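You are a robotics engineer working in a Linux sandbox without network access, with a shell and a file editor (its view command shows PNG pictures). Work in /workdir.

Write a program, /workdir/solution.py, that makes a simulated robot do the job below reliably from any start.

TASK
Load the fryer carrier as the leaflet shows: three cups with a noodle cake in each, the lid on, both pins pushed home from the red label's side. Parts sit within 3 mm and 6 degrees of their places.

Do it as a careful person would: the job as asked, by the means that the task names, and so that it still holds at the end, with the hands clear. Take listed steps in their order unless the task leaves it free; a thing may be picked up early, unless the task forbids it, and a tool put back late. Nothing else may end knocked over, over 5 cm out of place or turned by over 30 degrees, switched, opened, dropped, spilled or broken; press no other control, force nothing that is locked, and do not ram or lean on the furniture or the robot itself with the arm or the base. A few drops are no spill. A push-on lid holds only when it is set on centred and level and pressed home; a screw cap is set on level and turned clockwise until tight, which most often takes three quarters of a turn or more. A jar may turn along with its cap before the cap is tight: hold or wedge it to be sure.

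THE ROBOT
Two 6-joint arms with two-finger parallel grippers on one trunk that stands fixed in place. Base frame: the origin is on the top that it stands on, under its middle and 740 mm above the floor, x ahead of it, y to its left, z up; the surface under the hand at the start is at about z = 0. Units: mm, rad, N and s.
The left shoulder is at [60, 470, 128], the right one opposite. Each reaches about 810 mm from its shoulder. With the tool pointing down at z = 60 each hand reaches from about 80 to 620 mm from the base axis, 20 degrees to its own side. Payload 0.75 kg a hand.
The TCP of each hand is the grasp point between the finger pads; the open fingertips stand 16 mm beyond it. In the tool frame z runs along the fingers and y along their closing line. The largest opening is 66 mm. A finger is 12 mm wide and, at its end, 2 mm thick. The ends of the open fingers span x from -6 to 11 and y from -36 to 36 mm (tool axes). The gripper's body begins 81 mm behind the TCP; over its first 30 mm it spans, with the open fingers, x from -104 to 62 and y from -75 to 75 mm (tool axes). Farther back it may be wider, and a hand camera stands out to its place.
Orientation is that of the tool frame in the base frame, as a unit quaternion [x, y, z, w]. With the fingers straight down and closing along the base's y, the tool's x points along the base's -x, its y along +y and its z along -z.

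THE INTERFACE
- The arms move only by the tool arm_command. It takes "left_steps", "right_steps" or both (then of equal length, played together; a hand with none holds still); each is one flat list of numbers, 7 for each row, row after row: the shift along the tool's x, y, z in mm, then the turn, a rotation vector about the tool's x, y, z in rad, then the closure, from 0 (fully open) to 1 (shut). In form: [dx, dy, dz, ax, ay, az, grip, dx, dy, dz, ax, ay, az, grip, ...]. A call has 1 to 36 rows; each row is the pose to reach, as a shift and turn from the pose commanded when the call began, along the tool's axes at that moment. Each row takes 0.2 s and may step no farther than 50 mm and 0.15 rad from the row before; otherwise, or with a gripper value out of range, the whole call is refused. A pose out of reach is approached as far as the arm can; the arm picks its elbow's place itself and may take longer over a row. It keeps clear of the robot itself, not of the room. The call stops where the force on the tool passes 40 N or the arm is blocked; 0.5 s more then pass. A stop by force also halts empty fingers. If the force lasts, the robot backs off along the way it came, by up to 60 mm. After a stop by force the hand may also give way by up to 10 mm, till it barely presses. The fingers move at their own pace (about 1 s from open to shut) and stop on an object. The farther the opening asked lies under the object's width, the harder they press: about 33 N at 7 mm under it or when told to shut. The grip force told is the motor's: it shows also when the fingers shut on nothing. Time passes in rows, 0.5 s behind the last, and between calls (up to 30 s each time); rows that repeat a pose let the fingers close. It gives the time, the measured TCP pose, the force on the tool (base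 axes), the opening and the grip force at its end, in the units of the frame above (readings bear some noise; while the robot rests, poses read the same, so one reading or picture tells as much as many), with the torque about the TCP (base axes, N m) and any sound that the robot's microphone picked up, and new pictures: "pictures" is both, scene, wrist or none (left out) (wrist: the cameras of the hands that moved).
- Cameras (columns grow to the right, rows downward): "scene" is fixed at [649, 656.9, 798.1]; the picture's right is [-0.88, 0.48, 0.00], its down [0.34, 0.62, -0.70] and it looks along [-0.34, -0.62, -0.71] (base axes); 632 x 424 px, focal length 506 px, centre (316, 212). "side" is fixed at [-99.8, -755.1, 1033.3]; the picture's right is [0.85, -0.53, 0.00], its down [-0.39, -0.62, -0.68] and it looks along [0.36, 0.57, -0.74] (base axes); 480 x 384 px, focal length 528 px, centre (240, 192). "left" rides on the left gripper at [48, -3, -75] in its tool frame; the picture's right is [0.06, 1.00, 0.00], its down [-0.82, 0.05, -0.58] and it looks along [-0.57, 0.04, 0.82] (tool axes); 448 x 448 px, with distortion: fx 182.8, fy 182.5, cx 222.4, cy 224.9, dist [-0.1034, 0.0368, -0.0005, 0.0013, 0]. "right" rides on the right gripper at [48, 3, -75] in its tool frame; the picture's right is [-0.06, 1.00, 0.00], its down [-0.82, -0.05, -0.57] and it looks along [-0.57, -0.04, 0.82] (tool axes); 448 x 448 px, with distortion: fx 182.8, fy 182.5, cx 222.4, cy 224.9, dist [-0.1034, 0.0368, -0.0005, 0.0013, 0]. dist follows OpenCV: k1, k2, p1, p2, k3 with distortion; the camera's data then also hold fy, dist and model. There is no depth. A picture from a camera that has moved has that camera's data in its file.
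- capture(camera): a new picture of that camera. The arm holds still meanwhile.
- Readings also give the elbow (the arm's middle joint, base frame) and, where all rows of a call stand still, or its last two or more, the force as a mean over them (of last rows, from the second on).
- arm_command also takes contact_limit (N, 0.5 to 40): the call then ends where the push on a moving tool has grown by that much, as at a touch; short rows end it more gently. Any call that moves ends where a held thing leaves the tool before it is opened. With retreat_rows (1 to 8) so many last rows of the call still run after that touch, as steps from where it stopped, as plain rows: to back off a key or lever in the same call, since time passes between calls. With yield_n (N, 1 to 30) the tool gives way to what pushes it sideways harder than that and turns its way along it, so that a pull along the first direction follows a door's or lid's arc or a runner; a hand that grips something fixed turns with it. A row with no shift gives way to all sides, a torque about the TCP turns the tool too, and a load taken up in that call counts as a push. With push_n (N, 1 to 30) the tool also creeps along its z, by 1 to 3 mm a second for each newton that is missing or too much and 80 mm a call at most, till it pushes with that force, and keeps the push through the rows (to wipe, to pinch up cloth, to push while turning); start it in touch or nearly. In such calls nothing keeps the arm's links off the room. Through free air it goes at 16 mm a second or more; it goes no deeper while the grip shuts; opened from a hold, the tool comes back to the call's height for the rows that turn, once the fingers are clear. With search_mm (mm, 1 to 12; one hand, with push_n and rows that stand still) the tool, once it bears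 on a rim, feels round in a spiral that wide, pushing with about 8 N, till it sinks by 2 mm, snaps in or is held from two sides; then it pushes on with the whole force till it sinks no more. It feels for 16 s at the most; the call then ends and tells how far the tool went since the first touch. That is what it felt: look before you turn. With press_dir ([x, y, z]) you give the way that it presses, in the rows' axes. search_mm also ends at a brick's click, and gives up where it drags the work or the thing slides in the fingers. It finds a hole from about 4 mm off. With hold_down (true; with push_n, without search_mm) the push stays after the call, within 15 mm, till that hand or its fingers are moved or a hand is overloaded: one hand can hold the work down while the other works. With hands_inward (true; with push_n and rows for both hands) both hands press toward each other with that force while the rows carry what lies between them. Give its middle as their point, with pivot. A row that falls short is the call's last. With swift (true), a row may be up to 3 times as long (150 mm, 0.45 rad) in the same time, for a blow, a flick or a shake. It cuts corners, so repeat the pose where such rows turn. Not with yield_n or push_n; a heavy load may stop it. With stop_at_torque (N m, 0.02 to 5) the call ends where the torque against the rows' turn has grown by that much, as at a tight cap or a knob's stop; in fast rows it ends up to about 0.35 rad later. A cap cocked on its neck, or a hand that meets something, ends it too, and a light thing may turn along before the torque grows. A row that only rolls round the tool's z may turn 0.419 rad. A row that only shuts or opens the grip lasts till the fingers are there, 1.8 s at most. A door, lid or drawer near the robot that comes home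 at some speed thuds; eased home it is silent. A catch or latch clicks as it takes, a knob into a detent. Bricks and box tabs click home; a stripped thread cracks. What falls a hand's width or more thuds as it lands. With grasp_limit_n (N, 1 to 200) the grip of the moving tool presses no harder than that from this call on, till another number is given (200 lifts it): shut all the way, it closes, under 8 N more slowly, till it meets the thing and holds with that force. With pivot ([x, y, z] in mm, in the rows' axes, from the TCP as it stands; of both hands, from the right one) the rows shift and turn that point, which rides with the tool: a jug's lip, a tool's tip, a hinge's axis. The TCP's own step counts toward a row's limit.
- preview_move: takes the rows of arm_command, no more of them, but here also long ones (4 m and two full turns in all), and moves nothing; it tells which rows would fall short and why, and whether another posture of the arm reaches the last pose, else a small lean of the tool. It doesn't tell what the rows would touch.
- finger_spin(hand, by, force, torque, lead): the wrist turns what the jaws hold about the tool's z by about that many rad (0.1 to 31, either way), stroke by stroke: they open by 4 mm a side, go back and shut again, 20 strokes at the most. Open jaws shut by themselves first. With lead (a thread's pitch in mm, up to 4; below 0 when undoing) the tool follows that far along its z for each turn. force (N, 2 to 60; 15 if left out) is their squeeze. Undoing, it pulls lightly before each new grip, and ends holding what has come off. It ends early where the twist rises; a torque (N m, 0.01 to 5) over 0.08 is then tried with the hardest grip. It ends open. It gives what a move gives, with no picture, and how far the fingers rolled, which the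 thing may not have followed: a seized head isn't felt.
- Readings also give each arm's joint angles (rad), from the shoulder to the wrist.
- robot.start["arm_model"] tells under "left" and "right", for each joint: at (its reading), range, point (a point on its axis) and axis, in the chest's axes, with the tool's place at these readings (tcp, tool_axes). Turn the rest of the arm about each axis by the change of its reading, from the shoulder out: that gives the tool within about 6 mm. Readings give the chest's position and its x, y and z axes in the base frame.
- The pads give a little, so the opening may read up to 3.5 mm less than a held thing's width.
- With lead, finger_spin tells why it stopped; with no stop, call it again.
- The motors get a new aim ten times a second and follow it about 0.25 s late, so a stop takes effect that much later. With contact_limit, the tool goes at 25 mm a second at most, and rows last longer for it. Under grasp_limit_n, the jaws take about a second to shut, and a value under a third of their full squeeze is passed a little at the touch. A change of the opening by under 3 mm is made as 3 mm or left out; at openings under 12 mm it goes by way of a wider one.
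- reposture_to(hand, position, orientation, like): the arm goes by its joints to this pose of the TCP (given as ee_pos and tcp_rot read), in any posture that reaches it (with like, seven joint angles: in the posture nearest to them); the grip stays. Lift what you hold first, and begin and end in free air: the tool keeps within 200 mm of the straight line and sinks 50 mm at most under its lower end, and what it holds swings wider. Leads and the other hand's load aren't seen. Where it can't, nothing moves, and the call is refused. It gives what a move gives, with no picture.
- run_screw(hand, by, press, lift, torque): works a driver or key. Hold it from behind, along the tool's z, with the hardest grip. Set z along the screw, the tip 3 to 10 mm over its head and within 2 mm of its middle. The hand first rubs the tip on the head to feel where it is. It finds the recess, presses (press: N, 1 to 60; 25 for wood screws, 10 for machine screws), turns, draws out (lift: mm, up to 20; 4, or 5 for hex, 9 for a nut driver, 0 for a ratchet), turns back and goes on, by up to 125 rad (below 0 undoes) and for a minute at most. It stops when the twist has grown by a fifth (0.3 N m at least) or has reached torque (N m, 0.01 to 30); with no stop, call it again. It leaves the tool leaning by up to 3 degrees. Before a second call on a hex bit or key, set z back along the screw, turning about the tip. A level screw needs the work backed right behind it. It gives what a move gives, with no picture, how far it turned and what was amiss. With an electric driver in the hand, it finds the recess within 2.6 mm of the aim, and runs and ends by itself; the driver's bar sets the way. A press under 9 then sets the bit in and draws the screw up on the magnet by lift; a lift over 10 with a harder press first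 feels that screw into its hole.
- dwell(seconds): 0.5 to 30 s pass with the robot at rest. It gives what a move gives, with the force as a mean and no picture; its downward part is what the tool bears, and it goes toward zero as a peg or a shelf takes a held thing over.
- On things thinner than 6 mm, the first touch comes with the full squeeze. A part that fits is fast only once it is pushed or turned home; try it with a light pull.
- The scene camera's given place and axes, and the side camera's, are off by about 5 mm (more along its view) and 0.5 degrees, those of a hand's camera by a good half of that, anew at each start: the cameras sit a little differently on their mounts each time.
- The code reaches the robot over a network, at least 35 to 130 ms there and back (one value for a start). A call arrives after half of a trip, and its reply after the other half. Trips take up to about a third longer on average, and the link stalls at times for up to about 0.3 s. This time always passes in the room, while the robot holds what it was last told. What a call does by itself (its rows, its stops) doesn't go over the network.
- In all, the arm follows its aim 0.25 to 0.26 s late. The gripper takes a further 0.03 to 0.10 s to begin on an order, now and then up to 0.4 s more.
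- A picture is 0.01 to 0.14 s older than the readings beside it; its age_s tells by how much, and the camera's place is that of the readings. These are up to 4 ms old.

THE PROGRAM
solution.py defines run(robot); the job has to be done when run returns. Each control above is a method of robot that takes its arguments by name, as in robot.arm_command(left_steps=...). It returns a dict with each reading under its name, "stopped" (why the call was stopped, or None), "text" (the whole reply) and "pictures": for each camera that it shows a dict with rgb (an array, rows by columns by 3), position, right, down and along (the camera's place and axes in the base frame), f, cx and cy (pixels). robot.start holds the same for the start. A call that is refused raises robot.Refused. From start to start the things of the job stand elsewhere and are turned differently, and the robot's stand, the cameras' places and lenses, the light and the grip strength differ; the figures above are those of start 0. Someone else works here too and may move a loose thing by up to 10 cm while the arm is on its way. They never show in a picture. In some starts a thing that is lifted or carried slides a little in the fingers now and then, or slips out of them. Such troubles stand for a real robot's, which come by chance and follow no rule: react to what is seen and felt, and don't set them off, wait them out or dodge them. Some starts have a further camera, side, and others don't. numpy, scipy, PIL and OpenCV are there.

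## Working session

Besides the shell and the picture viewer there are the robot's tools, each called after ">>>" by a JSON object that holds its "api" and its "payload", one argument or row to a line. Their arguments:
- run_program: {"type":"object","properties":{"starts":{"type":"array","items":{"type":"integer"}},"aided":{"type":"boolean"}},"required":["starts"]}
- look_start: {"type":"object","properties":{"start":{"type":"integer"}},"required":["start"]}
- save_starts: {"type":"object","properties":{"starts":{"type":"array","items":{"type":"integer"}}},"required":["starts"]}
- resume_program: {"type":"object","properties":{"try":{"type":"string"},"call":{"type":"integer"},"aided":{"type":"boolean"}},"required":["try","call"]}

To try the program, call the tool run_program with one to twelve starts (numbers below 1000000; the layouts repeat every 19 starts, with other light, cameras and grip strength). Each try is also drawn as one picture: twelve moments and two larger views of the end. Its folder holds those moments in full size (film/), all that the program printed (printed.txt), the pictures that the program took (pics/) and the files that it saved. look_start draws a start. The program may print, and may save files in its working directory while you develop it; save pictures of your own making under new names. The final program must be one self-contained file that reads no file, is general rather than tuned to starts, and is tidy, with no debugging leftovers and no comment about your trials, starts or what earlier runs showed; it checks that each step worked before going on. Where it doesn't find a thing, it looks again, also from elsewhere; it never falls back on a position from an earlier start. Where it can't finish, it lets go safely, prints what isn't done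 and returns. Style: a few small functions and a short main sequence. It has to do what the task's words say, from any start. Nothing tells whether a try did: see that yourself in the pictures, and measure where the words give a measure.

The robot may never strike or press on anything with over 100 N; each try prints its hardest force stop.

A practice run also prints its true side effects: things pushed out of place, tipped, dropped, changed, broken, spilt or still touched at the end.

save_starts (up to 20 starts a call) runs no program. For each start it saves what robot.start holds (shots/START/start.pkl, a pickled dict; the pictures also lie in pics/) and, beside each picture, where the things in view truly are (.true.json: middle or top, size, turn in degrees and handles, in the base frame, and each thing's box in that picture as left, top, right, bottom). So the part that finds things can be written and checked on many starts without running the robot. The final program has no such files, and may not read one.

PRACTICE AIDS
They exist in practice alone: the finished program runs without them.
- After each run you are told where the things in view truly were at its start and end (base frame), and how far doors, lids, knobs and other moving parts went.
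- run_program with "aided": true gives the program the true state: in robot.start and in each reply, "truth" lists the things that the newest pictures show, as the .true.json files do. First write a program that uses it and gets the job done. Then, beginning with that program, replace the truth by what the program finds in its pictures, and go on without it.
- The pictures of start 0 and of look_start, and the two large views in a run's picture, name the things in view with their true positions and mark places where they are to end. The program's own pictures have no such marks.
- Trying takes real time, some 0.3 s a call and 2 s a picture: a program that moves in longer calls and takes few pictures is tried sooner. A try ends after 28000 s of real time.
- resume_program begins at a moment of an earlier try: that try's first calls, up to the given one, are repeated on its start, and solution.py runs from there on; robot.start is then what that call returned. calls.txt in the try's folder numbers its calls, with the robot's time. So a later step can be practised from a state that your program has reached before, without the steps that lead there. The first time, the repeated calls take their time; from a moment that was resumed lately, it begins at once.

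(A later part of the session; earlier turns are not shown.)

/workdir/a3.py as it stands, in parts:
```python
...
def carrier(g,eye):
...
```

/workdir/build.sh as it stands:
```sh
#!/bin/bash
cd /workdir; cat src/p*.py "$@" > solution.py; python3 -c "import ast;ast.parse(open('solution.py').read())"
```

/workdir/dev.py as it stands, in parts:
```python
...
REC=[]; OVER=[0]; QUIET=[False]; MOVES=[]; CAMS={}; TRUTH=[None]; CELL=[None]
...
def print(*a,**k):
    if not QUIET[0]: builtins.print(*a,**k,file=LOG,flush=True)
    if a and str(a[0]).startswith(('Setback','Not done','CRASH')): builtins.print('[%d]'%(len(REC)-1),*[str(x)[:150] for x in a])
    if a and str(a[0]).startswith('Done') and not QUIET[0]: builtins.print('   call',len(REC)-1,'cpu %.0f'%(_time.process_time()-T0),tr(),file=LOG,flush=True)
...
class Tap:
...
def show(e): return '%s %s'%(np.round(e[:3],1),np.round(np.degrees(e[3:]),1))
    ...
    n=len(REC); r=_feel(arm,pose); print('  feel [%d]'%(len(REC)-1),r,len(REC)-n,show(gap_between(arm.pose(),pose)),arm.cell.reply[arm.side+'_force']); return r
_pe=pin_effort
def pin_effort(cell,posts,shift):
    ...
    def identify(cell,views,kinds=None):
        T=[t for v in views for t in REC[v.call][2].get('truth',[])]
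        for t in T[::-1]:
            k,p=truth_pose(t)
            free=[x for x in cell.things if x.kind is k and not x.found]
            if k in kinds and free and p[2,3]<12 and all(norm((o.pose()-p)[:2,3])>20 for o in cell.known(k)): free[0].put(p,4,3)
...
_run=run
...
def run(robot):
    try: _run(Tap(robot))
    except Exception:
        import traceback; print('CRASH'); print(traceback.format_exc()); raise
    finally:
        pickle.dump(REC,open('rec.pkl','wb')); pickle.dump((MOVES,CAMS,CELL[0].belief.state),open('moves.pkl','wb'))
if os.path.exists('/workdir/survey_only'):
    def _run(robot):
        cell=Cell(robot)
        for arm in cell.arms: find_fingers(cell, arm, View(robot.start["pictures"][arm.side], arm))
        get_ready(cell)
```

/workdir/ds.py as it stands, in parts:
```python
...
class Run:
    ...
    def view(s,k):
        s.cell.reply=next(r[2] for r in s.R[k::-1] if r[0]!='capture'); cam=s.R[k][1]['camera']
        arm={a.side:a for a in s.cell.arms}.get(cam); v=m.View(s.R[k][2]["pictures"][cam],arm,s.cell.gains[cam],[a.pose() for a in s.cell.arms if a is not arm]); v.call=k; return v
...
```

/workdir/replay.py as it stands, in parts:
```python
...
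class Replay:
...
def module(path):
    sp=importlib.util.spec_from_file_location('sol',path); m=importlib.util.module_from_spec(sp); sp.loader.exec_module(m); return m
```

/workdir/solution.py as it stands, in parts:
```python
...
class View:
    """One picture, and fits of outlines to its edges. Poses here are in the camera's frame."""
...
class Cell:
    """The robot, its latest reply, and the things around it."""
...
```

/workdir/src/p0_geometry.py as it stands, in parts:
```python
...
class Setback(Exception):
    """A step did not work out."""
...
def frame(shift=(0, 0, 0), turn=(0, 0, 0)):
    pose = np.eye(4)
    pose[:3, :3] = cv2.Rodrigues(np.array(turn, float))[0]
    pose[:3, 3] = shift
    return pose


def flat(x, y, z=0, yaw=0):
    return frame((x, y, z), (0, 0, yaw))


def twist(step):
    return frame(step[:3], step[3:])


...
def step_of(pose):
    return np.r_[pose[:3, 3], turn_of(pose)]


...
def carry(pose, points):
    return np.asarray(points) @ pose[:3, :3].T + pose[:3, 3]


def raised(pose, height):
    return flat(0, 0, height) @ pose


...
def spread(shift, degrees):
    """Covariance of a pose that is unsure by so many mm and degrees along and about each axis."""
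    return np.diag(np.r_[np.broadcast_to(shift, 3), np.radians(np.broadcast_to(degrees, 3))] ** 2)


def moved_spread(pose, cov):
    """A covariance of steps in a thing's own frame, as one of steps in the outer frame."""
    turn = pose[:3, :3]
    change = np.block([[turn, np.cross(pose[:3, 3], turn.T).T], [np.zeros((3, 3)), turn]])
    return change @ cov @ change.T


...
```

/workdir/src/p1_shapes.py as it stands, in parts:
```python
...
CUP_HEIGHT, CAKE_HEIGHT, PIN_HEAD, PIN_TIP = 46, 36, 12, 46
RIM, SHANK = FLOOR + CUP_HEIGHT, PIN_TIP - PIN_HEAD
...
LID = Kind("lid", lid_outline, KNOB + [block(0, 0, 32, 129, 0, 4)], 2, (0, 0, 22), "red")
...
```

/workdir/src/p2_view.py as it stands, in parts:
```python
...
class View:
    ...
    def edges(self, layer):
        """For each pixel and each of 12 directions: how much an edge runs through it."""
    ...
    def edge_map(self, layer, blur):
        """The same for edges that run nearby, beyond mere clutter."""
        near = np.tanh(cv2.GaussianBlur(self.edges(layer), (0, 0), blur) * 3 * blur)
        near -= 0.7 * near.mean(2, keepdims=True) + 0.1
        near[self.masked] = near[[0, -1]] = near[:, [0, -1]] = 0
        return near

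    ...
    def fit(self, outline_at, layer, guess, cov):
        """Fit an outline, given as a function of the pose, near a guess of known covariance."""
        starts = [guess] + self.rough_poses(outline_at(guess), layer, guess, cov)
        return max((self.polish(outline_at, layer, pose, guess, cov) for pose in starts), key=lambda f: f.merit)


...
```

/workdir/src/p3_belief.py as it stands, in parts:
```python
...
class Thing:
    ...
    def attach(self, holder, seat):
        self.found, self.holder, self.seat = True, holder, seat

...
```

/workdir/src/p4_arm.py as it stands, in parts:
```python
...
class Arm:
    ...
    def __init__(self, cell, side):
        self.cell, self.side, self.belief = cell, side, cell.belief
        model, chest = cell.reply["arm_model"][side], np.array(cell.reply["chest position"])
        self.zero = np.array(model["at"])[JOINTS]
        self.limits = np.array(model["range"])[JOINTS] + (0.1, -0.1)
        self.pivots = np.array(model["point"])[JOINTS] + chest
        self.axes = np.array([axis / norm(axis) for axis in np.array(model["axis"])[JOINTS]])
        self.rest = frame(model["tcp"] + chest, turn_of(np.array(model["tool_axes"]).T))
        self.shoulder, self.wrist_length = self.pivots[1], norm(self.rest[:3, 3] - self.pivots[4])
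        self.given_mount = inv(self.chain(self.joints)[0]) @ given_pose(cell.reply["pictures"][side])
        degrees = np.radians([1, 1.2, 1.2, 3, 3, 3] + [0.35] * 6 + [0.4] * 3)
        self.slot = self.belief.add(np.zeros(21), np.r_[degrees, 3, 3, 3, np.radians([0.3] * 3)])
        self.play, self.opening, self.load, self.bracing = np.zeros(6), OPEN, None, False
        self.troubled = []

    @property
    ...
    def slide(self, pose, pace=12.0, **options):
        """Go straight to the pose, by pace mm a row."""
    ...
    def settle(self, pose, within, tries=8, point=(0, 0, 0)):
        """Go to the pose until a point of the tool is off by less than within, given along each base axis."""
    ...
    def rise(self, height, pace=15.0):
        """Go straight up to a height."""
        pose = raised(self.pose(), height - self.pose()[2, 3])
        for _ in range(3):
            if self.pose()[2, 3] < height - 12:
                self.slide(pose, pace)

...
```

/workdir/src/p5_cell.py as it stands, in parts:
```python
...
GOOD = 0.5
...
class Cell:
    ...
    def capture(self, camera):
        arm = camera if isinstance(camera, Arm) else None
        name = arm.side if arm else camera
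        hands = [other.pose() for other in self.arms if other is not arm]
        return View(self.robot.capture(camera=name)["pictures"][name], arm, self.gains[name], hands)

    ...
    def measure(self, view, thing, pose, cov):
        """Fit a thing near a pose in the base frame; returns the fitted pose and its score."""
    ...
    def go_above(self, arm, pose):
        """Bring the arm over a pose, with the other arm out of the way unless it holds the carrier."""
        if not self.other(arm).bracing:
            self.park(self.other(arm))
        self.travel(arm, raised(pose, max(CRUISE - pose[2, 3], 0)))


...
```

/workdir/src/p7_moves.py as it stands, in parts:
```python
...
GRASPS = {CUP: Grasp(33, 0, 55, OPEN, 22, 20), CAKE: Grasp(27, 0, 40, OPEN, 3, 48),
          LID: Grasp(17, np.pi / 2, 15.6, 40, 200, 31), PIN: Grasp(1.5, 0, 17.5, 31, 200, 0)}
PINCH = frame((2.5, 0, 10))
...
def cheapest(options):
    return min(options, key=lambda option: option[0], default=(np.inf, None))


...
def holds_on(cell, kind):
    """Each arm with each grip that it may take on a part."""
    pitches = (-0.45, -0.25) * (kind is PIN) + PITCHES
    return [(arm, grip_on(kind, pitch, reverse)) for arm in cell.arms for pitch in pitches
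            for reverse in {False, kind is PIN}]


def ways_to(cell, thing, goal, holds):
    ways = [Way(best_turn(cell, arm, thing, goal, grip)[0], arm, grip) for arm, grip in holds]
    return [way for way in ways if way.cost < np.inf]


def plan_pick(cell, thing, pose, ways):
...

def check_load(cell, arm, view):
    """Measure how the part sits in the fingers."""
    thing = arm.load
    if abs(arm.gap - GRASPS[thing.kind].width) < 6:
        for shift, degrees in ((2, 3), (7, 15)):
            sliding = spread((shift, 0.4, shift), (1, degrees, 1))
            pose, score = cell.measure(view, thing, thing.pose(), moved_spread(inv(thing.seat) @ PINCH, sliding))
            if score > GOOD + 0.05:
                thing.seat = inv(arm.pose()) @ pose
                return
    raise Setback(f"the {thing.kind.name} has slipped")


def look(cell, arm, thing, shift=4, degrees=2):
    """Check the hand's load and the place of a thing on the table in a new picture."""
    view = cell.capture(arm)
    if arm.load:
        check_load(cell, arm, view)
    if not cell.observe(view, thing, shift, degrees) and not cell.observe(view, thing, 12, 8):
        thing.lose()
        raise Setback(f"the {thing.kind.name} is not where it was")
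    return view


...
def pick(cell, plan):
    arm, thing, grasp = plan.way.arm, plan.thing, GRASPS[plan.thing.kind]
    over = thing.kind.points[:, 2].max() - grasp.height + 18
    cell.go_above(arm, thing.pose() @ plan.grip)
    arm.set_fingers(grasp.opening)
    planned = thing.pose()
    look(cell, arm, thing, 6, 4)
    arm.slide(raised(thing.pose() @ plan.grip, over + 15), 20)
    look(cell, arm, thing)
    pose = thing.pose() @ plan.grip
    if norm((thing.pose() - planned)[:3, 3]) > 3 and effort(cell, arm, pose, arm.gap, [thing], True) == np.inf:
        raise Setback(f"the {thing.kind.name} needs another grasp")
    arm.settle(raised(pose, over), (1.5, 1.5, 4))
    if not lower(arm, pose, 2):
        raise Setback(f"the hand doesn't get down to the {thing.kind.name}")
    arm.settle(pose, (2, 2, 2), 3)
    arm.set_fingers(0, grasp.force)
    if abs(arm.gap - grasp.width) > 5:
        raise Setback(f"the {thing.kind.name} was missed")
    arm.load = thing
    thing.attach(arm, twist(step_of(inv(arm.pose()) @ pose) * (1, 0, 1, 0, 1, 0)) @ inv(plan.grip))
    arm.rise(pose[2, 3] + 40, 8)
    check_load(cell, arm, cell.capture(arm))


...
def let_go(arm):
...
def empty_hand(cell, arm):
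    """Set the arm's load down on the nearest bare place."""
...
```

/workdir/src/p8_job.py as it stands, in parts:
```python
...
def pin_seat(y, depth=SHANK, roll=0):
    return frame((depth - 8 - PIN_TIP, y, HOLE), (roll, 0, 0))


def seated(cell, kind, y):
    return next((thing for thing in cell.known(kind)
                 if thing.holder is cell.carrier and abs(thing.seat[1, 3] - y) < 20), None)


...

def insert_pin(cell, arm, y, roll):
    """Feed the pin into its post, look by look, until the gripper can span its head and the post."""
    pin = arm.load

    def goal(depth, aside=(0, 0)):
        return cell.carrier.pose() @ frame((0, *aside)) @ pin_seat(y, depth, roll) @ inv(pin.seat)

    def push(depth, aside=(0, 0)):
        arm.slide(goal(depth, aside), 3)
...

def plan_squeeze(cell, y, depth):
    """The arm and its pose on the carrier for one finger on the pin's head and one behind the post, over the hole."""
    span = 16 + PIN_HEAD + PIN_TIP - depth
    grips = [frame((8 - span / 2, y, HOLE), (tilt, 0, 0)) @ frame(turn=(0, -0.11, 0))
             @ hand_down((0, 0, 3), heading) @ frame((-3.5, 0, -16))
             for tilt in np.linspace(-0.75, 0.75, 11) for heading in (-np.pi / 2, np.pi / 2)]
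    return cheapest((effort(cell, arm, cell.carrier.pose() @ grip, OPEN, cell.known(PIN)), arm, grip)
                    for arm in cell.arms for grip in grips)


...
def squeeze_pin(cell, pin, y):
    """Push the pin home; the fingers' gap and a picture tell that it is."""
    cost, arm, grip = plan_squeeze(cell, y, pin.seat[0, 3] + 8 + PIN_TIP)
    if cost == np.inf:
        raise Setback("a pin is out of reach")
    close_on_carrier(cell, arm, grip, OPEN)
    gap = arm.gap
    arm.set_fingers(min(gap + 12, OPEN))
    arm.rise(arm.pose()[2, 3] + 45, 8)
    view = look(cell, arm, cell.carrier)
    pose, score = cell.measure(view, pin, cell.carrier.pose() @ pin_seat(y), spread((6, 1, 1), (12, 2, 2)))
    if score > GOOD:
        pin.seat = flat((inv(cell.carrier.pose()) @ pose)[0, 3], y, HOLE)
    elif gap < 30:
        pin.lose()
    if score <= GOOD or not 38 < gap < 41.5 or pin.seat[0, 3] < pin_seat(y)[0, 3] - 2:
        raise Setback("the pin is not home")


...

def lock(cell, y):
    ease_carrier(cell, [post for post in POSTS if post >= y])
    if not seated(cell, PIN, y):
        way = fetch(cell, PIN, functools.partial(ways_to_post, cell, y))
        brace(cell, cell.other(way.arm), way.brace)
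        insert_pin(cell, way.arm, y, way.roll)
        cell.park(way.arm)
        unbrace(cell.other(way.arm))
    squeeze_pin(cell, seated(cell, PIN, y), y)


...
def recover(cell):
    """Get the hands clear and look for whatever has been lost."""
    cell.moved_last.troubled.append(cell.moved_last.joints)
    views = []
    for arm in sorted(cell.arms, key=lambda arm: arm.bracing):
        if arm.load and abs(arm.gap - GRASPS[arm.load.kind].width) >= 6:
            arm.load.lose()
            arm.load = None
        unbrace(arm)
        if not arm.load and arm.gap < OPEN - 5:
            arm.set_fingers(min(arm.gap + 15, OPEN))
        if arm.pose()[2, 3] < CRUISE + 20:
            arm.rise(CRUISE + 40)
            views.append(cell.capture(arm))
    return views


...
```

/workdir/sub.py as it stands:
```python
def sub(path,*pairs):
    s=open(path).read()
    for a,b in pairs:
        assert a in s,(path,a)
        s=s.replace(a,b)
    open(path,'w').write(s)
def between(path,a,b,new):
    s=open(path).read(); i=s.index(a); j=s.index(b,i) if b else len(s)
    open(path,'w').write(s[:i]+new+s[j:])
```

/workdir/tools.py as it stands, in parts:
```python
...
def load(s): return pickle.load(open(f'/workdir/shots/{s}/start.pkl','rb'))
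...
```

View /workdir/v/r.png

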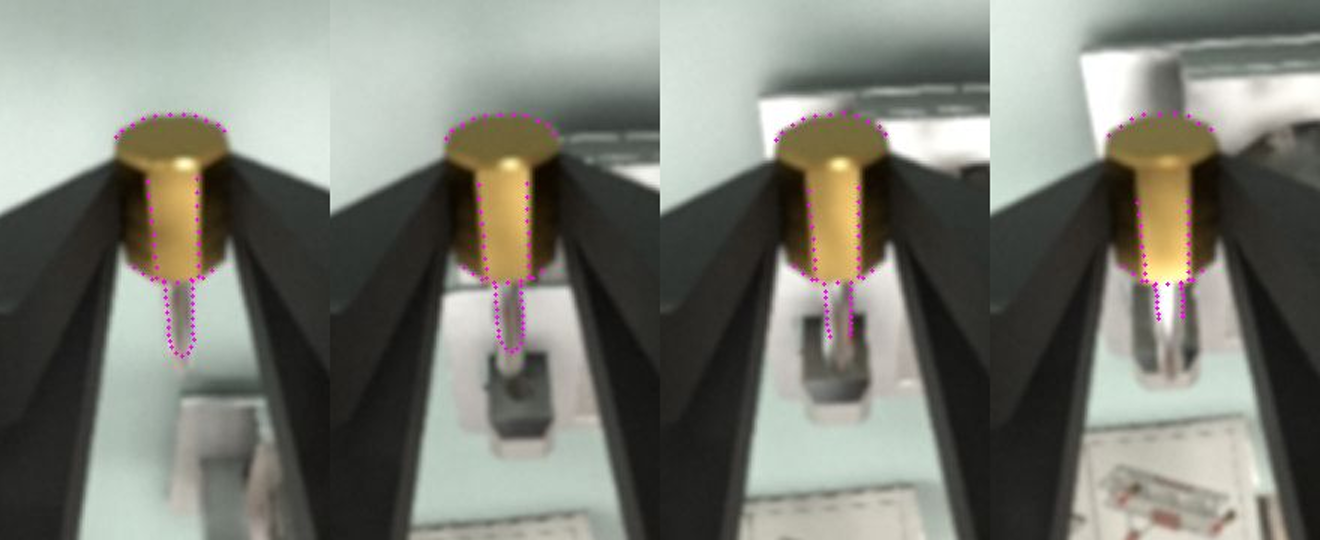

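```bash
cd /workdir && cat > slips.py <<'E'
import sys,re,glob,numpy as np
for d in sorted(sum([glob.glob('/workdir/runs/'+a) for a in sys.argv[1:]],[])):
    try: L=open(d+'/log.txt').read().split('\n')
    except: continue
    out=[];first=False;held=None
    for l in L:
        if l.startswith('PICK'): held=l.split()[2]; first=True; n=0
        if l.startswith('Done') : held=None
        m=re.match(r'\s+fit (\d+) \[(\d+)\] meas (\w+) ([\d.]+) len (\d+) moved \[(.*?)\] \[(.*?)\]',l)
        if m and held==m[3]:
            s=np.array(m[6].split(),float); a=np.array(m[7].split(),float)
            lim=(4,6) if held=='cake' else (1.8,3)
            if np.linalg.norm(s)>lim[0] or np.linalg.norm(a)>lim[1] or float(m[4])<.55: out.append('%s[%s]#%d %s %s %s'%(held,m[2],n,m[4],s,a))
            n+=1
    print(d.split('/')[-1],len(out)); [print('    ',o) for o in out[:9]]
E
python3 slips.py '010*' '011*' '012*' '014*' | cut -c1-100; python3 - <<'E'
import pickle
R=pickle.load(open('/workdir/runs/014_start58/rec.pkl','rb'))
print(R[324][2]['truth'][:9])
E
```

```text
010_start0 8
     cup[76]#4 0.53 [ 0.6 -1.4 -0.3] [-1.7 -0.4 -0. ]
     cake[146]#1 0.73 [ 0.7  1.8 -4. ] [ 0.3 -0.7  0. ]
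     cake[173]#0 0.75 [2.7 2.4 0.6] [ 4.6 -5.   0. ]
     cake[199]#0 0.70 [ 4.1  6.4 -3.7] [ 8.5 -5.9 -0. ]
     cake[202]#1 0.69 [ 2.   6.2 -5.1] [ 7.  -2.9 -0. ]
     cake[204]#2 0.68 [ 1.4  3.7 -3.8] [ 4.5 -0.6 -0.1]
     lid[240]#4 0.68 [1.  0.9 2.2] [ 1.  -1.1 -0. ]
     pin[297]#3 0.66 [-0.6 -0.1  0.5] [-0.  -3.1 -0.3]
011_start20 16
     cup[80]#4 0.65 [-1.1 -0.4 -3.9] [ 0.5 -0.1 -0. ]
     cup[113]#3 0.62 [ 2.2 -2.   4.9] [-9.1 -7.1  0.1]
     cup[118]#4 0.65 [-1.6  0.8  3.1] [-1.  -0.1  0.1]
     cup[136]#0 0.68 [-0.2 -1.9  0.2] [-1.4  0.1 -0. ]
     cup[139]#1 0.72 [-1.   1.3  0.8] [1.5 1.1 0. ]
     cup[149]#3 0.58 [ 3.  -4.2  1.7] [-4.1 -4.2 -0.1]
     cup[164]#0 0.71 [-1.  -0.1  1.6] [-0.5  0.8  0. ]
     cake[218]#0 0.68 [ 2.6 -5.2 -0.8] [-9.5 -2.   0.1]
     cake[221]#1 0.75 [-6.9 -5.8 -3.2] [-5.8  7.6  0. ]
011_start21 1
     cup[74]#4 0.57 [-1.1 -0.9 -3.6] [ 0.4  1.1 -0. ]
011_start22 11
     cup[109]#4 0.62 [-1.4  1.2 -3.8] [-0.   1.1  0. ]
     cake[179]#0 0.72 [ 3.7  0.5 -4.8] [-0.1 -1.9 -0. ]
     cake[182]#1 0.73 [-0.6  2.  -4.4] [ 0.8  0.1 -0. ]
     cake[184]#2 0.74 [-0.6  1.9 -3.8] [ 0.9 -0.1 -0. ]
     cake[205]#0 0.74 [ 6.7  1.7 -8.3] [ 0.6 -2.9  0.1]
     cake[208]#1 0.74 [ 1.7  4.8 -8.7] [ 1.3 -1.1  0.1]
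     cake[210]#2 0.74 [ 1.2  4.1 -7.4] [ 1.3 -1.1  0.1]
     cake[230]#0 0.72 [ 9.9  5.2 -4.8] [ 4.1 -7.2  0.1]
     cake[233]#1 0.74 [ 5.5  7.3 -7.3] [ 4.7 -3.2  0. ]
011_start24 11
     cup[74]#3 0.63 [1.7 2.9 0.5] [ 4.  -2.1 -0. ]
     cup[77]#4 0.62 [-1.1 -1.3 -2.6] [-1.7  1.1  0. ]
     cup[130]#3 0.71 [-1.2  1.7  3.3] [-1.5 -0.7  0. ]
     cake[148]#0 0.78 [ 3.1  1.9 -3.4] [-0.2 -0.4  0. ]
     cake[151]#1 0.78 [-0.7  2.  -3.8] [-0.1 -0.4  0. ]
     cake[179]#0 0.76 [ 3.6  2.  -2. ] [ 1.3 -3.3  0. ]
     cake[203]#0 0.75 [ 5.2  1.4 -1.2] [ 1.6 -5.9  0. ]
     cake[206]#1 0.75 [ 2.4  2.4 -4. ] [ 2.4 -2.6  0. ]
     cake[208]#2 0.76 [ 2.5  2.6 -3.6] [ 1.6 -2.  -0. ]
011_start25 10
     cup[111]#3 0.69 [-1.3  2.   2.2] [ 1.  -0.5  0. ]
     cake[154]#0 0.76 [ 0.8 -2.1  0.8] [-6.8 -2.2  0. ]
     cake[185]#0 0.69 [ 2.7  3.9 -0.7] [ 5.8 -4.2 -0. ]
     cake[188]#1 0.70 [ 1.7  2.  -3.3] [ 2.8 -2.8 -0. ]
     cake[214]#0 0.74 [2.  1.8 1.1] [ 5.6 -3.8  0. ]
     cake[217]#1 0.75 [-2.4 -3.6 -1.7] [ 0.7  1.8 -0. ]
     cake[219]#2 0.75 [ 2.5  1.  -4.9] [ 2.7 -1.7 -0. ]
     lid[248]#0 0.74 [ 0.9 -0.3 -1.8] [ 0.1 -0.3 -0.1]
     lid[251]#1 0.67 [ 0.7 -0.5 -6.2] [ 0.1  0.4 -0.1]
011_start26 13
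     cup[84]#4 0.68 [-1.8 -0.9 -4.5] [1.  0.2 0. ]
     cup[111]#4 0.65 [ 0.3  0.2 -6.3] [-0.8  0.3  0. ]
     cup[130]#2 0.73 [-0.5  0.7  6. ] [0.7 0.2 0. ]
     cup[141]#3 0.39 [3.5 0.6 0.9] [-0.4 -3.9  0. ]
     cup[141]#4 0.71 [ 0.3  0.2 19.2] [ 0.8  0.3 -0. ]
     cup[166]#2 0.74 [-0.3  0.7  5.9] [ 0.9 -0.1  0. ]
     cup[175]#3 0.39 [ 1.9 -1.   1.3] [-1.8 -3.2 -0. ]
     cup[175]#4 0.72 [-0.7  0.4 18.6] [ 1.   0.5 -0. ]
     cup[201]#2 0.72 [-0.4  1.   7.8] [ 0.9  0.2 -0. ]
011_start27 11
     cup[76]#4 0.66 [ 1.9 -1.3 -1.6] [-1.2 -1.4  0. ]
     cup[102]#3 0.77 [ 0.8 -0.8  4.9] [-6.1 -5.9 -0. ]
     cake[194]#0 0.77 [ 7.1  4.2 -8.4] [ 1.3 -2.3  0.1]
     cake[197]#1 0.76 [ 1.5  4.8 -8.7] [ 0.5 -0.1  0. ]
     cake[199]#2 0.76 [ 1.4  4.6 -8.4] [ 0.6 -0.2  0. ]
     cake[224]#0 0.77 [ 8.2  4.7 -4.1] [ 2.2 -4.3  0. ]
     cake[227]#1 0.76 [ 5.6  5.  -6.4] [ 1.9 -1.8  0. ]
     cake[229]#2 0.76 [ 5.2  4.5 -6.3] [ 1.4 -1.5 -0. ]
     cake[257]#0 0.74 [11.3  6.  -4.7] [ 4.2 -7.4 -0. ]
011_start30 4
     cake[182]#0 0.74 [ 0.1  3.3 -3.3] [ 0.9 -0.3 -0. ]
     cake[208]#0 0.75 [ 3.3  3.2 -1.7] [ 2.8 -3.   0. ]
     lid[282]#4 0.66 [ 0.8 -1.3  1.4] [ 1.2 -1.5 -0.2]
     pin[417]#9 0.66 [ 0.  -0.4  0.4] [-4.7  0.4  0.2]
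014_start57 0
014_start58 17
     cup[87]#4 0.66 [ 1.9 -0.1 -2.7] [ 0.4 -1.7 -0. ]
     cup[140]#4 0.67 [ 1.7 -0.8 -2.7] [-0.8 -1.1  0. ]
     cake[153]#0 0.76 [ 3.1  5.6 -0.8] [ 5. -3.  0.]
     cake[156]#1 0.77 [ 2.5  3.4 -2.7] [ 2.8 -2.3  0. ]
     cake[158]#2 0.76 [ 1.8  2.2 -2.9] [ 1.7 -2.  -0. ]
     cake[207]#0 0.76 [ 1.6  2.9 -3.2] [ 0.8 -0.7  0. ]
     cake[230]#0 0.74 [-0.8 -3.  -4.2] [-0.8  0.3  0. ]
     cake[233]#1 0.63 [-0.6 -2.8 -6.5] [ 0.2 -0.1 -0. ]
     lid[253]#0 0.73 [ 1.5 -0.2 -1. ] [ 0.   0.3 -0.1]
014_start59 12
     cup[92]#4 0.63 [-1.  -0.6 -3.7] [ 0.7  0.8 -0. ]
     cup[108]#1 0.73 [-1.3 -0.2  2. ] [0.5 1.1 0. ]
     cup[119]#4 0.67 [-0.7  1.6 -3.8] [-0.2  1.2  0. ]
     cup[137]#2 0.73 [ 0.   0.  -2.3] [-0.1 -0.1  0. ]
     cup[152]#4 0.69 [-1.4 -1.3 -3.5] [ 0.5 -0.1 -0. ]
     cake[164]#0 0.76 [ 0.4 -6.5 -0.1] [-8.6  1.1  0. ]
     cake[168]#1 0.71 [ 3.   4.  -1.2] [ 4.5 -4.9 -0. ]
     cake[170]#2 0.76 [ 2.2  3.2 -2.8] [ 3.3 -2.3  0. ]
     cake[190]#0 0.73 [ 1.4 -4.1  0.2] [-7.  -1.8  0. ]
014_start60 0
014_start63 0
014_start73 6
     cup[136]#4 0.59 [-2.1 -1.3 -3.8] [-0.1  0.7 -0. ]
     cake[149]#0 0.75 [ 0.9  3.9 -1.8] [ 2.9 -0.9  0. ]
     cake[203]#0 0.77 [ 2.3 -2.5 -0.5] [-5.  -4.9  0.1]
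     lid[244]#4 0.69 [0.8 1.1 1.8] [ 0.9 -1.3  0.1]
     pin[446]#9 0.36 [ 0.4 -0.1  0.7] [ 0.3 -0.5 -0.1]
     pin[446]#10 0.79 [-0.9  0.  -0.7] [ 2.2 21.1  0. ]
[{'name': 'fryer carrier', 'centre': [401.0, 121.0, 43.0], 'size': [260.0, 233.0, 86.0], 'yaw': -95.0, 'tilt': 0, 'foot_top_z': [0.0, 86.0]}, {'name': 'perforated steel cup', 'centre': [320.0, 60.0, 31.0], 'size': [56.0, 56.0, 46.0], 'yaw': 43.0, 'tilt': 0, 'foot_top_z': [8.0, 54.0]}, {'name': 'small noodle cake', 'centre': [319.0, 58.0, 30.0], 'size': [46.0, 46.0, 36.0], 'yaw': -84.0, 'tilt': 0, 'foot_top_z': [12.0, 48.0]}, {'name': 'perforated steel cup', 'centre': [333.0, 196.0, 31.0], 'size': [56.0, 56.0, 46.0], 'yaw': 57.0, 'tilt': 0, 'foot_top_z': [8.0, 54.0]}, {'name': 'small noodle cake', 'centre': [335.0, 195.0, 30.0], 'size': [46.0, 46.0, 36.0], 'yaw': 4.0, 'tilt': 0, 'foot_top_z': [12.0, 48.0]}, {'name': 'perforated steel cup', 'centre': [326.0, 128.0, 31.0], 'size': [56.0, 56.0, 46.0], 'yaw': -6.0, 'tilt': 0, 'foot_top_z': [8.0, 54.0]}, {'name': 'small noodle cake', 'centre': [328.0, 126.0, 30.0], 'size': [46.0, 46.0, 36.0], 'yaw': 16.0, 'tilt': 0, 'foot_top_z': [12.0, 48.0]}, {'name': 'carrier lid', 'centre': [326.0, 127.0, 69.0], 'size': [258.0, 64.0, 31.0], 'yaw': 85.0, 'tilt': 0, 'foot_top_z': [54.0, 85.0]}, {'name': 'brass locking pin', 'centre': [78.0, 284.0, 9.0], 'size': [18.0, 58.0, 18.0], 'yaw': 171.0, 'tilt': 0, 'foot_top_z': [0.0, 19.0]}]
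```

```bash
cd /workdir && cat sub.py res.py && cat > e1.py <<'E'
from sub import *
between('src/p7_moves.py','def check_load','def look(','''# How far a part may have shifted and turned in the fingers, and how much better it then has to fit.
SLIPS = ((1.5, 0.7, 0), (7, 0.7, 0.05), (7, 15, 0.1))


def check_load(cell, arm, view):
    """Measure how the part sits in the fingers: about as it was grasped, unless a slip fits clearly better."""
    thing, fits = arm.load, []
    for shift, degrees, margin in SLIPS:
        sliding = moved_spread(inv(arm.grasped) @ PINCH, spread((shift, 0.4, shift), (1, degrees, 1)))
        pose, score = cell.measure(view, thing, arm.pose() @ arm.grasped, sliding)
        fits += [(margin - score, margin, inv(arm.pose()) @ pose)] * (score > GOOD + 0.05)
    if not fits or abs(arm.gap - GRASPS[thing.kind].width) >= 6:
        raise Setback(f"the {thing.kind.name} has slipped")
    _, slipped, thing.seat = cheapest(fits)
    if slipped:
        arm.grasped = thing.seat


''')
sub('src/p7_moves.py',('''    arm.load = thing
    thing.attach(arm, twist(step_of(inv(arm.pose()) @ pose) * (1, 0, 1, 0, 1, 0)) @ inv(plan.grip))
''','''    arm.load, arm.grasped = thing, twist(step_of(inv(arm.pose()) @ pose) * (1, 0, 1, 0, 1, 0)) @ inv(plan.grip)
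    thing.attach(arm, arm.grasped)
'''))
sub('src/p4_arm.py',('''        self.troubled = []
''','''        self.grasped, self.troubled = None, []
'''))
E
python3 e1.py; grep -n "SLIPS" -B3 -A3 src/p7_moves.py | head -30
```

```text
def sub(path,*pairs):
    s=open(path).read()
    for a,b in pairs:
        assert a in s,(path,a)
        s=s.replace(a,b)
    open(path,'w').write(s)
def between(path,a,b,new):
    s=open(path).read(); i=s.index(a); j=s.index(b,i) if b else len(s)
    open(path,'w').write(s[:i]+new+s[j:])
import sys,glob,pickle,os,re,numpy as np
# final state from the truth in an aided run's record
for d in sorted(glob.glob('/workdir/runs/'+sys.argv[1])):
    L=open(d+'/log.txt').read(); R=pickle.load(open(d+'/rec.pkl','rb'))
    T=[r[2]['truth'] for r in R if r[2].get('truth') and r[2].get('pictures')]
    o=[]
    if T:
        T=T[-1]; c=[t for t in T if 'fryer' in t['name']]
        if c:
            c=c[0]; a=np.radians(c['yaw']+90); M=np.array([[np.cos(a),np.sin(a)],[-np.sin(a),np.cos(a)]])
            for t in T:
                p=M@(np.array(t['centre'][:2])-c['centre'][:2])+(74.5,0)
                if t is not c and 'leaf' not in t['name'] and t['centre'][2]>24: o.append('%s(%.0f,%.0f,%.0f|%.0f)'%(t['name'][-4:].strip(),*p,t['centre'][2],t['tilt']))
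    print(os.path.basename(d),len(R),'cpu',re.findall(r'cpu (\d+)',L)[-1:], 'DONE' if 'Done: pin 2' in L else 'FAIL',' '.join(o))
92-# ---------------------------------------------------------------- handling
93-
94-# How far a part may have shifted and turned in the fingers, and how much better it then has to fit.
95:SLIPS = ((1.5, 0.7, 0), (7, 0.7, 0.05), (7, 15, 0.1))
96-
97-
98-def check_load(cell, arm, view):
99-    """Measure how the part sits in the fingers: about as it was grasped, unless a slip fits clearly better."""
100-    thing, fits = arm.load, []
101:    for shift, degrees, margin in SLIPS:
102-        sliding = moved_spread(inv(arm.grasped) @ PINCH, spread((shift, 0.4, shift), (1, degrees, 1)))
103-        pose, score = cell.measure(view, thing, arm.pose() @ arm.grasped, sliding)
104-        fits += [(margin - score, margin, inv(arm.pose()) @ pose)] * (score > GOOD + 0.05)
```

```bash
cd /workdir && cat replay.py; cat id4.py | head -30; free -m
```

```text
import pickle,sys,io,contextlib,importlib.util,os,numpy as np
class Replay:
    Refused=RuntimeError
    def __init__(s,R): s.R=R; s.k=0; s.start=R[0][2]
    def __getattr__(s,n):
        def call(**k):
            s.k+=1; assert s.R[s.k][0]==n,(s.k,n,s.R[s.k][0]); return s.R[s.k][2]
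        return call
def module(path):
    sp=importlib.util.spec_from_file_location('sol',path); m=importlib.util.module_from_spec(sp); sp.loader.exec_module(m); return m
from ds import *
import time,itertools
for name in runs(sys.argv[1]):
    r=Run(name,False); cell=r.cell; t0=time.time()
    for arm in cell.arms: m.find_fingers(cell,arm,m.View(r.R[0][2]['pictures'][arm.side],arm))
    n=next(i for i,k in enumerate(r.caps) if r.R[k][1]['camera']=='scene'); n+=1+(r.R[r.caps[n+1]][1]['camera']=='side')
    views=[r.view(k) for k in r.caps[:n]]
    T=[]
    for v in views:
        for k,p,t in r.truth(v.call):
            if all(k is not k2 or norm((p-p2)[:2,3])>5 for k2,p2 in T): T.append((k,p))
    rej=[]; c0=m._confirm
    def conf(cell,views,thing,pose):
        ok=c0(cell,views,thing,pose)
        if not ok: rej.append('%s@%d,%d'%(thing.kind.name,*pose[:2,3]))
        return ok
    m.confirm=conf
    m.identify(cell,views,(m.CARRIER,m.LEAFLET))
    if cell.carrier.found:
        for k in r.caps[n:n+10]: cell.observe(r.view(k),cell.carrier,1,.5)
    m.identify(cell,views,(m.LEAFLET,m.DISH)+m.PARTS)
    o=[]
    for t in cell.things:
        if not t.found: o.append(t.kind.name.upper()+'-MISSING'); continue
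        e=min([(norm((t.pose()-q)[:2,3]),abs(np.degrees((m.yaw_of(t.pose()@inv(q))+np.pi/t.kind.turns)%(2*np.pi/t.kind.turns)-np.pi/t.kind.turns))*(t.kind.turns<5)) for k,q in T if k is t.kind],default=(-1,0))
        o.append('%s %d/%d%s'%(t.kind.name[:3],*e,'!!!@%d,%d'%tuple(t.pose()[:2,3]) if e[0]>15 or e[1]>12 else ''))
    print(name,'%.0fs'%(time.time()-t0),' '.join(o),rej,flush=True)
               total        used        free      shared  buff/cache   available
Mem:            3984         345        3633          13         230        3639
Swap:              0           0           0
```

```bash
cd /workdir && ./build.sh dev.py && cat > cl.py <<'E'
# replay a run with its own program, and try the current check_load beside it
from ds import *
import resource
name=sys.argv[1]; kinds=sys.argv[2].split(',')
old=module(f'/workdir/runs/{name}/solution.py'); R=rec(name); old.QUIET[0]=True
old.print=lambda *a,**k:None
rp=Replay(R); anchor={}; c0=old.check_load; p0=old.pick
def pick(cell,plan): anchor.clear(); return p0(cell,plan)
old.pick=pick
def check(cell,arm,view):
    th=arm.load
    if not anchor: anchor['s']=th.seat.copy(); th.kind.name in kinds and print('PICK',th.kind.name,arm.side)
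    if th.kind.name in kinds:
        keep=old.RANDOM; old.RANDOM=np.random.default_rng(1); o=[]
        for shift,deg,margin in m.SLIPS:
            sl=old.moved_spread(inv(anchor['s'])@old.PINCH,old.spread((shift,.4,shift),(1,deg,1)))
            pose,score=cell.measure(view,th,arm.pose()@anchor['s'],sl)
            e=old.step_of(inv(old.PINCH)@inv(arm.pose())@pose@inv(anchor['s'])@old.PINCH)
            o.append('%.2f (%4.1f %4.1f %4.1f|%4.1f)'%(score,*e[:3],np.degrees(e[4])))
        old.RANDOM=keep; print(' ',rp.k,'  '.join(o),flush=True)
    return c0(cell,arm,view)
old.check_load=check
old.View.fit=old._fit; old.Cell.capture=old._capture; old.confirm=getattr(old,'_confirm',None)
try: old._run(rp)
except Exception as e: print('end',repr(e))
print('rss',resource.getrusage(0).ru_maxrss//1024)
E
(python3 cl.py 014_start58 pin,lid > o1.txt 2>&1 &); python3 cl.py 014_start73 pin > o2.txt 2>&1; sleep 20; cat o1.txt | head -70
```

```text
PICK lid left
  253 0.72 ( 0.7 -0.2  0.4|-0.2)  0.73 (-1.5 -0.2  1.1| 0.3)  0.72 ( 0.8 -0.2  0.5|-0.2)
  256 0.72 ( 0.1 -0.2  0.4|-0.1)  0.72 ( 0.1 -0.2  0.5|-0.1)  0.72 ( 0.1 -0.2  0.5|-0.1)
  259 0.73 ( 0.1 -0.2  0.6|-0.1)  0.73 ( 0.1 -0.2  0.7|-0.1)  0.73 ( 0.1 -0.2  0.7|-0.2)
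  269 0.73 (-0.0 -0.2  0.8|-0.4)  0.73 (-0.0 -0.2  0.9|-0.4)  0.73 (-0.0 -0.2  0.9|-0.4)
PICK pin left
  284 0.68 ( 0.6 -0.2 -1.8| 0.0)  0.68 ( 0.8 -0.2 -2.3| 0.1)  0.68 ( 0.8 -0.2 -2.4| 0.4)
  288 0.70 ( 0.7 -0.2 -2.1| 0.1)  0.69 ( 1.0 -0.2 -2.9|-0.0)  0.70 ( 0.8 -0.2 -2.8| 2.5)
PICK pin right
  309 0.63 (-0.2  0.1 -0.1| 0.3)  0.63 (-0.3  0.1 -0.2| 0.3)  0.69 (-0.1  0.1 -1.5|10.3)
  321 0.66 (-0.3  0.0 -0.2|-0.1)  0.66 (-0.3  0.0 -0.3|-0.1)  0.67 (-0.3  0.0 -0.2|-0.6)
  324 0.66 ( 0.2  0.0 -0.8|-0.6)  0.66 ( 0.3  0.0 -1.1|-0.6)  0.66 ( 0.2  0.1 -0.7|-2.8)
  330 0.67 ( 0.0  0.1 -0.6|-0.1)  0.68 ( 0.1  0.1 -0.9|-0.1)  0.69 ( 0.2  0.1 -2.4|12.4)
  332 0.66 ( 0.1  0.1 -0.8|-0.2)  0.67 ( 0.2  0.1 -1.1|-0.2)  0.70 ( 0.7  0.0 -3.5|15.8)
  334 0.65 ( 0.2  0.1 -0.9|-0.1)  0.65 ( 0.3  0.1 -1.3|-0.1)  0.65 ( 0.3  0.1 -1.2|-0.8)
  340 0.69 ( 0.3  0.0 -1.3|-0.4)  0.69 ( 0.5  0.0 -1.8|-0.4)  0.69 ( 0.4  0.1 -1.4|-2.0)
  342 0.69 ( 0.3  0.1 -1.3|-0.4)  0.69 ( 0.5  0.1 -1.8|-0.3)  0.68 ( 0.5  0.1 -1.5|-3.0)
  344 0.64 (-0.1  0.1 -0.7| 0.3)  0.64 (-0.0  0.1 -0.9| 0.4)  0.68 ( 0.2  0.1 -2.2| 9.7)
  348 0.71 ( 0.1  0.1 -1.0|-0.1)  0.71 ( 0.2  0.1 -1.4|-0.1)  0.71 ( 0.2  0.1 -1.3|-0.9)
  350 0.71 ( 0.1  0.0 -1.1|-0.0)  0.71 ( 0.3  0.1 -1.5|-0.0)  0.71 ( 0.4  0.0 -1.5|-2.2)
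  352 0.71 (-0.2  0.0 -0.8|-0.0)  0.71 (-0.1  0.0 -1.0| 0.0)  0.71 (-0.2  0.0 -1.1| 2.0)
  354 0.66 (-0.3  0.0 -0.6|-0.1)  0.66 (-0.2  0.0 -0.9|-0.1)  0.67 (-0.1  0.0 -0.7|-3.2)
  356 0.66 (-0.3  0.0 -0.5|-0.1)  0.66 (-0.3  0.0 -0.7|-0.0)  0.66 (-0.1  0.0 -0.6|-4.8)
  358 0.68 (-0.2  0.0 -0.7|-0.1)  0.68 (-0.2  0.0 -0.9|-0.1)  0.68 ( 0.1  0.0 -0.8|-4.4)
PICK pin right
  399 0.58 (-0.0  0.1  0.3|-0.1)  0.58 (-0.1  0.1  0.4|-0.0)  0.61 ( 0.6  0.2 -0.6|-2.7)
  412 0.60 (-0.2  0.2  0.5|-0.5)  0.60 (-0.4  0.2  0.8|-0.5)  0.60 (-2.3  0.1  3.1|-4.7)
  415 0.59 (-0.1  0.2  0.4|-0.3)  0.59 (-0.2  0.2  0.5|-0.3)  0.62 ( 0.1  0.2  0.0|-2.1)
  424 0.63 (-0.4  0.1  0.7|-0.2)  0.63 (-0.6  0.1  1.1|-0.1)  0.63 ( 0.3  0.1 -0.1|-1.6)
  426 0.59 (-0.6  0.1  0.9|-0.0)  0.61 (-0.8  0.1  1.4| 0.1)  0.61 (-1.3  0.1  1.3|-7.5)
  428 0.61 (-0.7  0.1  1.0|-0.0)  0.62 (-3.3  0.1  4.4|-0.3)  0.64 ( 0.4  0.1 -0.4|-1.2)
  430 0.58 (-0.6  0.1  1.3|-0.0)  0.62 (-3.8  0.1  5.5|-0.2)  0.61 (-1.5  0.0  1.9|-7.5)
  432 0.56 (-1.2  0.2 -0.1|-0.3)  0.59 (-3.4  0.3  5.0|-0.2)  0.61 (-0.7 -0.0 -1.0|-12.6)
  434 0.60 (-1.2  0.2 -0.1|-0.2)  0.63 (-3.4  0.2  5.2|-0.2)  0.61 (-1.0  0.1 -1.0|-15.3)
  436 0.56 (-1.1  0.2 -0.2|-0.2)  0.60 (-3.2  0.2  5.0|-0.2)  0.50 ( 2.3  0.2 -1.6| 8.3)
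  438 0.54 (-1.1  0.2 -0.1|-0.2)  0.59 (-3.1  0.2  4.9|-0.2)  0.60 (-1.9  0.2  3.1|-4.7)
  440 0.57 (-1.0  0.2  0.0|-0.2)  0.64 (-3.0  0.2  4.7|-0.2)  0.65 (-0.8 -0.0 -1.0|-14.9)
  442 0.54 (-1.3  0.2  0.9|-0.4)  0.55 (-2.9  0.2  4.6|-0.2)  0.57 (-0.4  0.1  0.6|-8.1)
  444 0.60 (-1.0  0.2  0.3|-0.3)  0.62 (-2.7  0.2  4.4|-0.2)  0.61 ( 0.5  0.2 -1.6|-7.7)
  446 0.58 (-0.9  0.0  0.2|-0.1)  0.58 (-2.7  0.1  4.9|-0.2)  0.59 (-0.2  0.0 -0.8|-12.0)
PICK pin left
  480 0.64 (-1.3 -0.1  1.3|-0.2)  0.65 (-2.2 -0.1  2.7|-0.2)  0.65 (-1.7 -0.1  2.0|-2.1)
  493 0.63 ( 0.2 -0.2 -0.8|-0.4)  0.64 ( 0.4 -0.2 -1.3|-0.5)  0.65 (-0.5 -0.2 -0.1|-3.7)
  496 0.67 ( 0.3 -0.2 -1.0|-0.3)  0.67 ( 0.7 -0.2 -1.7|-0.6)  0.70 ( 1.0 -0.2 -2.1|-2.8)
  503 0.64 (-0.9 -0.2  0.5|-0.5)  0.65 (-1.3 -0.2  1.5|-0.4)  0.68 (-0.1 -0.2 -0.7|-5.4)
  505 0.64 (-1.2 -0.3  1.2|-0.4)  0.64 (-1.7 -0.3  2.1|-0.2)  0.65 ( 2.0 -0.1 -4.4|-10.0)
  507 0.69 (-0.1 -0.2 -0.5|-0.2)  0.69 (-0.1 -0.2 -0.7|-0.2)  0.71 ( 0.9 -0.1 -3.4|-12.3)
  509 0.67 ( 0.6 -0.3 -0.9| 0.1)  0.68 ( 0.9 -0.3 -1.5|-0.1)  0.70 ( 1.5 -0.2 -4.2|-16.0)
  511 0.66 ( 0.8 -0.2 -0.9| 0.0)  0.64 (-0.0 -0.3  2.3|-0.1)  0.67 ( 0.8 -0.2 -1.4|-18.1)
  513 0.68 ( 0.6 -0.1 -0.1|-0.0)  0.68 ( 0.8 -0.1 -0.3|-0.1)  0.67 ( 2.4 -0.2 -3.1|-5.2)
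rss 1858
```

```bash
cd /workdir && cat > e1.py <<'E'
from sub import *
between('src/p7_moves.py','# How far a part may have shifted','def look(','''def is_holding(arm):
    return abs(arm.gap - GRASPS[arm.load.kind].width) < 6


def check_load(cell, arm, view, play=(0.4, 0.4, 0.4), sliding=3):
    """Measure how the part sits in the fingers: as grasped or slid down, unless a turn fits clearly better."""
    thing, guess, fits = arm.load, arm.pose() @ arm.grasped, []
    pinch, down = inv(arm.grasped) @ PINCH, np.r_[guess[2, :3], 0, 0, 0]
    for margin, cov in ((0, moved_spread(pinch, spread(play, (1, 0.7, 1))) + sliding ** 2 * np.outer(down, down)),
                        (0.12, moved_spread(pinch, spread((7, 0.4, 7), (1, 15, 1))))):
        pose, score = cell.measure(view, thing, guess, cov)
        fits += [(margin - score, margin, inv(arm.pose()) @ pose)] * (score > GOOD)
    if not fits or not is_holding(arm):
        raise Setback(f"the {thing.kind.name} has slipped")
    _, turned, thing.seat = cheapest(fits)
    if turned or not sliding:
        arm.grasped = thing.seat


''')
sub('src/p7_moves.py',('''    arm.rise(pose[2, 3] + 40, 8)
    check_load(cell, arm, cell.capture(arm))
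''','''    check_load(cell, arm, cell.capture(arm), (1.5, 0.4, 1), 0)
    arm.rise(pose[2, 3] + 40, 8)
'''))
between('src/p8_job.py','def insert_pin','def plan_squeeze','''def feed_pin(cell, arm, y, roll, lift):
    """Push the pin at its hole for as long as it advances, giving way up and down; returns how deep it got."""
    seat, depths = arm.load.seat, []

    def goal(depth):
        return cell.carrier.pose() @ raised(pin_seat(y, depth, roll), lift) @ inv(seat)

    def reached():
        return depth_of(inv(cell.carrier.pose()) @ arm.pose() @ seat)

    arm.settle(goal(-2.5), (1.2, 1.2, 0.7), 8, carry(seat, (PIN_TIP, 0, 0)))
    while True:
        for _ in range(2):
            arm.slide(goal(reached() + 3), 3)
        upward = cell.reply[arm.side + "_force"][2]
        lift += 0.3 * (np.clip(upward, -9, 9) - np.clip(upward, -4, 4))
        look(cell, arm, cell.carrier)
        depths.append(reached())
        if norm(step_of(inv(seat) @ arm.load.seat)[3:]) > 0.25:
            raise Setback("the pin has turned in the fingers")
        missed = len(depths) > 1 and depths[-1] < 1.5
        if missed or depths[-1] > 18 or len(depths) > 3 and depths[-1] < depths[-4] + 2.5:
            return depths[-1]


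def draw_back(cell, arm):
    depth = depth_of(inv(cell.carrier.pose()) @ arm.pose() @ arm.grasped)
    arm.settle(flat(*cell.carrier.pose()[:2, 0] * -max(1.5 * depth + 9, 1)) @ arm.pose(), 2.5, 5)


def insert_pin(cell, arm, y, roll):
    """Put the pin so far into its post that the gripper can span its head and the post."""
    def before_hole(distance):
        return cell.carrier.pose() @ pin_seat(y, -distance, roll) @ inv(arm.load.seat)

    cell.go_above(arm, before_hole(12))
    look(cell, arm, cell.carrier)
    arm.slide(raised(before_hole(12), 12), 15)
    arm.slide(before_hole(9), 3)
    for lift in (0, 2, -2, 4):
        look(cell, arm, cell.carrier)
        try:
            depth = feed_pin(cell, arm, y, roll, lift)
        except Setback:
            draw_back(cell, arm)
            raise
        if depth > 12:
            arm.load.attach(cell.carrier, pin_seat(y, depth, roll))
            return let_go(arm)
        draw_back(cell, arm)
    raise Setback("the pin doesn't go in")


''')
sub('src/p8_job.py',('''def seated(cell''','''def depth_of(seat):
    return seat[0, 3] + 8 + PIN_TIP


def seated(cell'''),
('plan_squeeze(cell, y, pin.seat[0, 3] + 8 + PIN_TIP)','plan_squeeze(cell, y, depth_of(pin.seat))'),
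('pin.seat[0, 3] < pin_seat(y)[0, 3] - 2','depth_of(pin.seat) < SHANK - 2'),
('arm.load and abs(arm.gap - GRASPS[arm.load.kind].width) >= 6','arm.load and not is_holding(arm)'),
('''def lock(cell, y):
''','''def lock(cell, y):
    for arm in cell.arms:
        empty_hand(cell, arm)
'''),
('''        for arm in cell.arms:
            empty_hand(cell, arm)
        plan = plan_pick(cell, lid, lid.pose(), ways_to(cell, lid, raised(frame(shift) @ lid.pose(), 10), holds_on(cell, LID)))
''','''        ways = ways_to(cell, lid, raised(frame(shift) @ lid.pose(), 10), holds_on(cell, LID))
        plan = plan_pick(cell, lid, lid.pose(), ways)
'''))
sub('dev.py',('''_pe=pin_effort''','''_feed=feed_pin
def feed_pin(cell,arm,y,roll,lift):
    r=_feed(cell,arm,y,roll,lift); print('  feed [%d]'%(len(REC)-1),lift,'%.1f'%r); return r
_chk=check_load
def check_load(cell,arm,view,*a):
    g=arm.grasped; _chk(cell,arm,view,*a); e=step_of(inv(PINCH)@arm.load.seat@inv(g)@PINCH)
    print('  load [%d]'%(len(REC)-1),arm.load.kind.name,'ref' if a else 'TURNED' if g is not arm.grasped else '',show(e))
_pe=pin_effort'''),
('''        pickle.dump(REC,''','''        import resource; print('rss',resource.getrusage(0).ru_maxrss//1024)
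        pickle.dump(REC,'''))
E
python3 e1.py && ./build.sh dev.py && cat > mem.py <<'E'
import resource,sys; sys.argv=['x','014_start73']; exec(open('id4.py').read()); print('rss',resource.getrusage(0).ru_maxrss//1024)
E
python3 mem.py
```

```text
014_start73 38s car 2/0 lea 3/0 lid 4/0 dis 1/0 cak 2/0 cak 2/0 cak 1/0 cup 3/0 cup 2/0 cup 3/0 pin 2/0 pin 2/0 []
rss 608
```

```bash
cd /workdir && cat > mem.py <<'E'
from ds import *
import resource
rss=lambda:resource.getrusage(0).ru_maxrss//1024
print('import',rss())
r=Run('014_start73',False); cell=r.cell; print('rec',rss())
views=[r.view(k) for k in r.caps[:17]]; print('views',rss())
for kind in (m.CARRIER,m.LEAFLET,m.DISH,m.LID,m.CAKE,m.CUP,m.PIN):
    m.identify(cell,views,(kind,)); print(kind.name,rss())
print(views[0].edges('plain').dtype, views[0].edge_map('plain',4).dtype)
E
python3 mem.py
```

```text
import 80
rec 229
views 230
carrier 392
leaflet 398
dish 398
lid 408
cake 408
cup 583
pin 583
float32 float32
```

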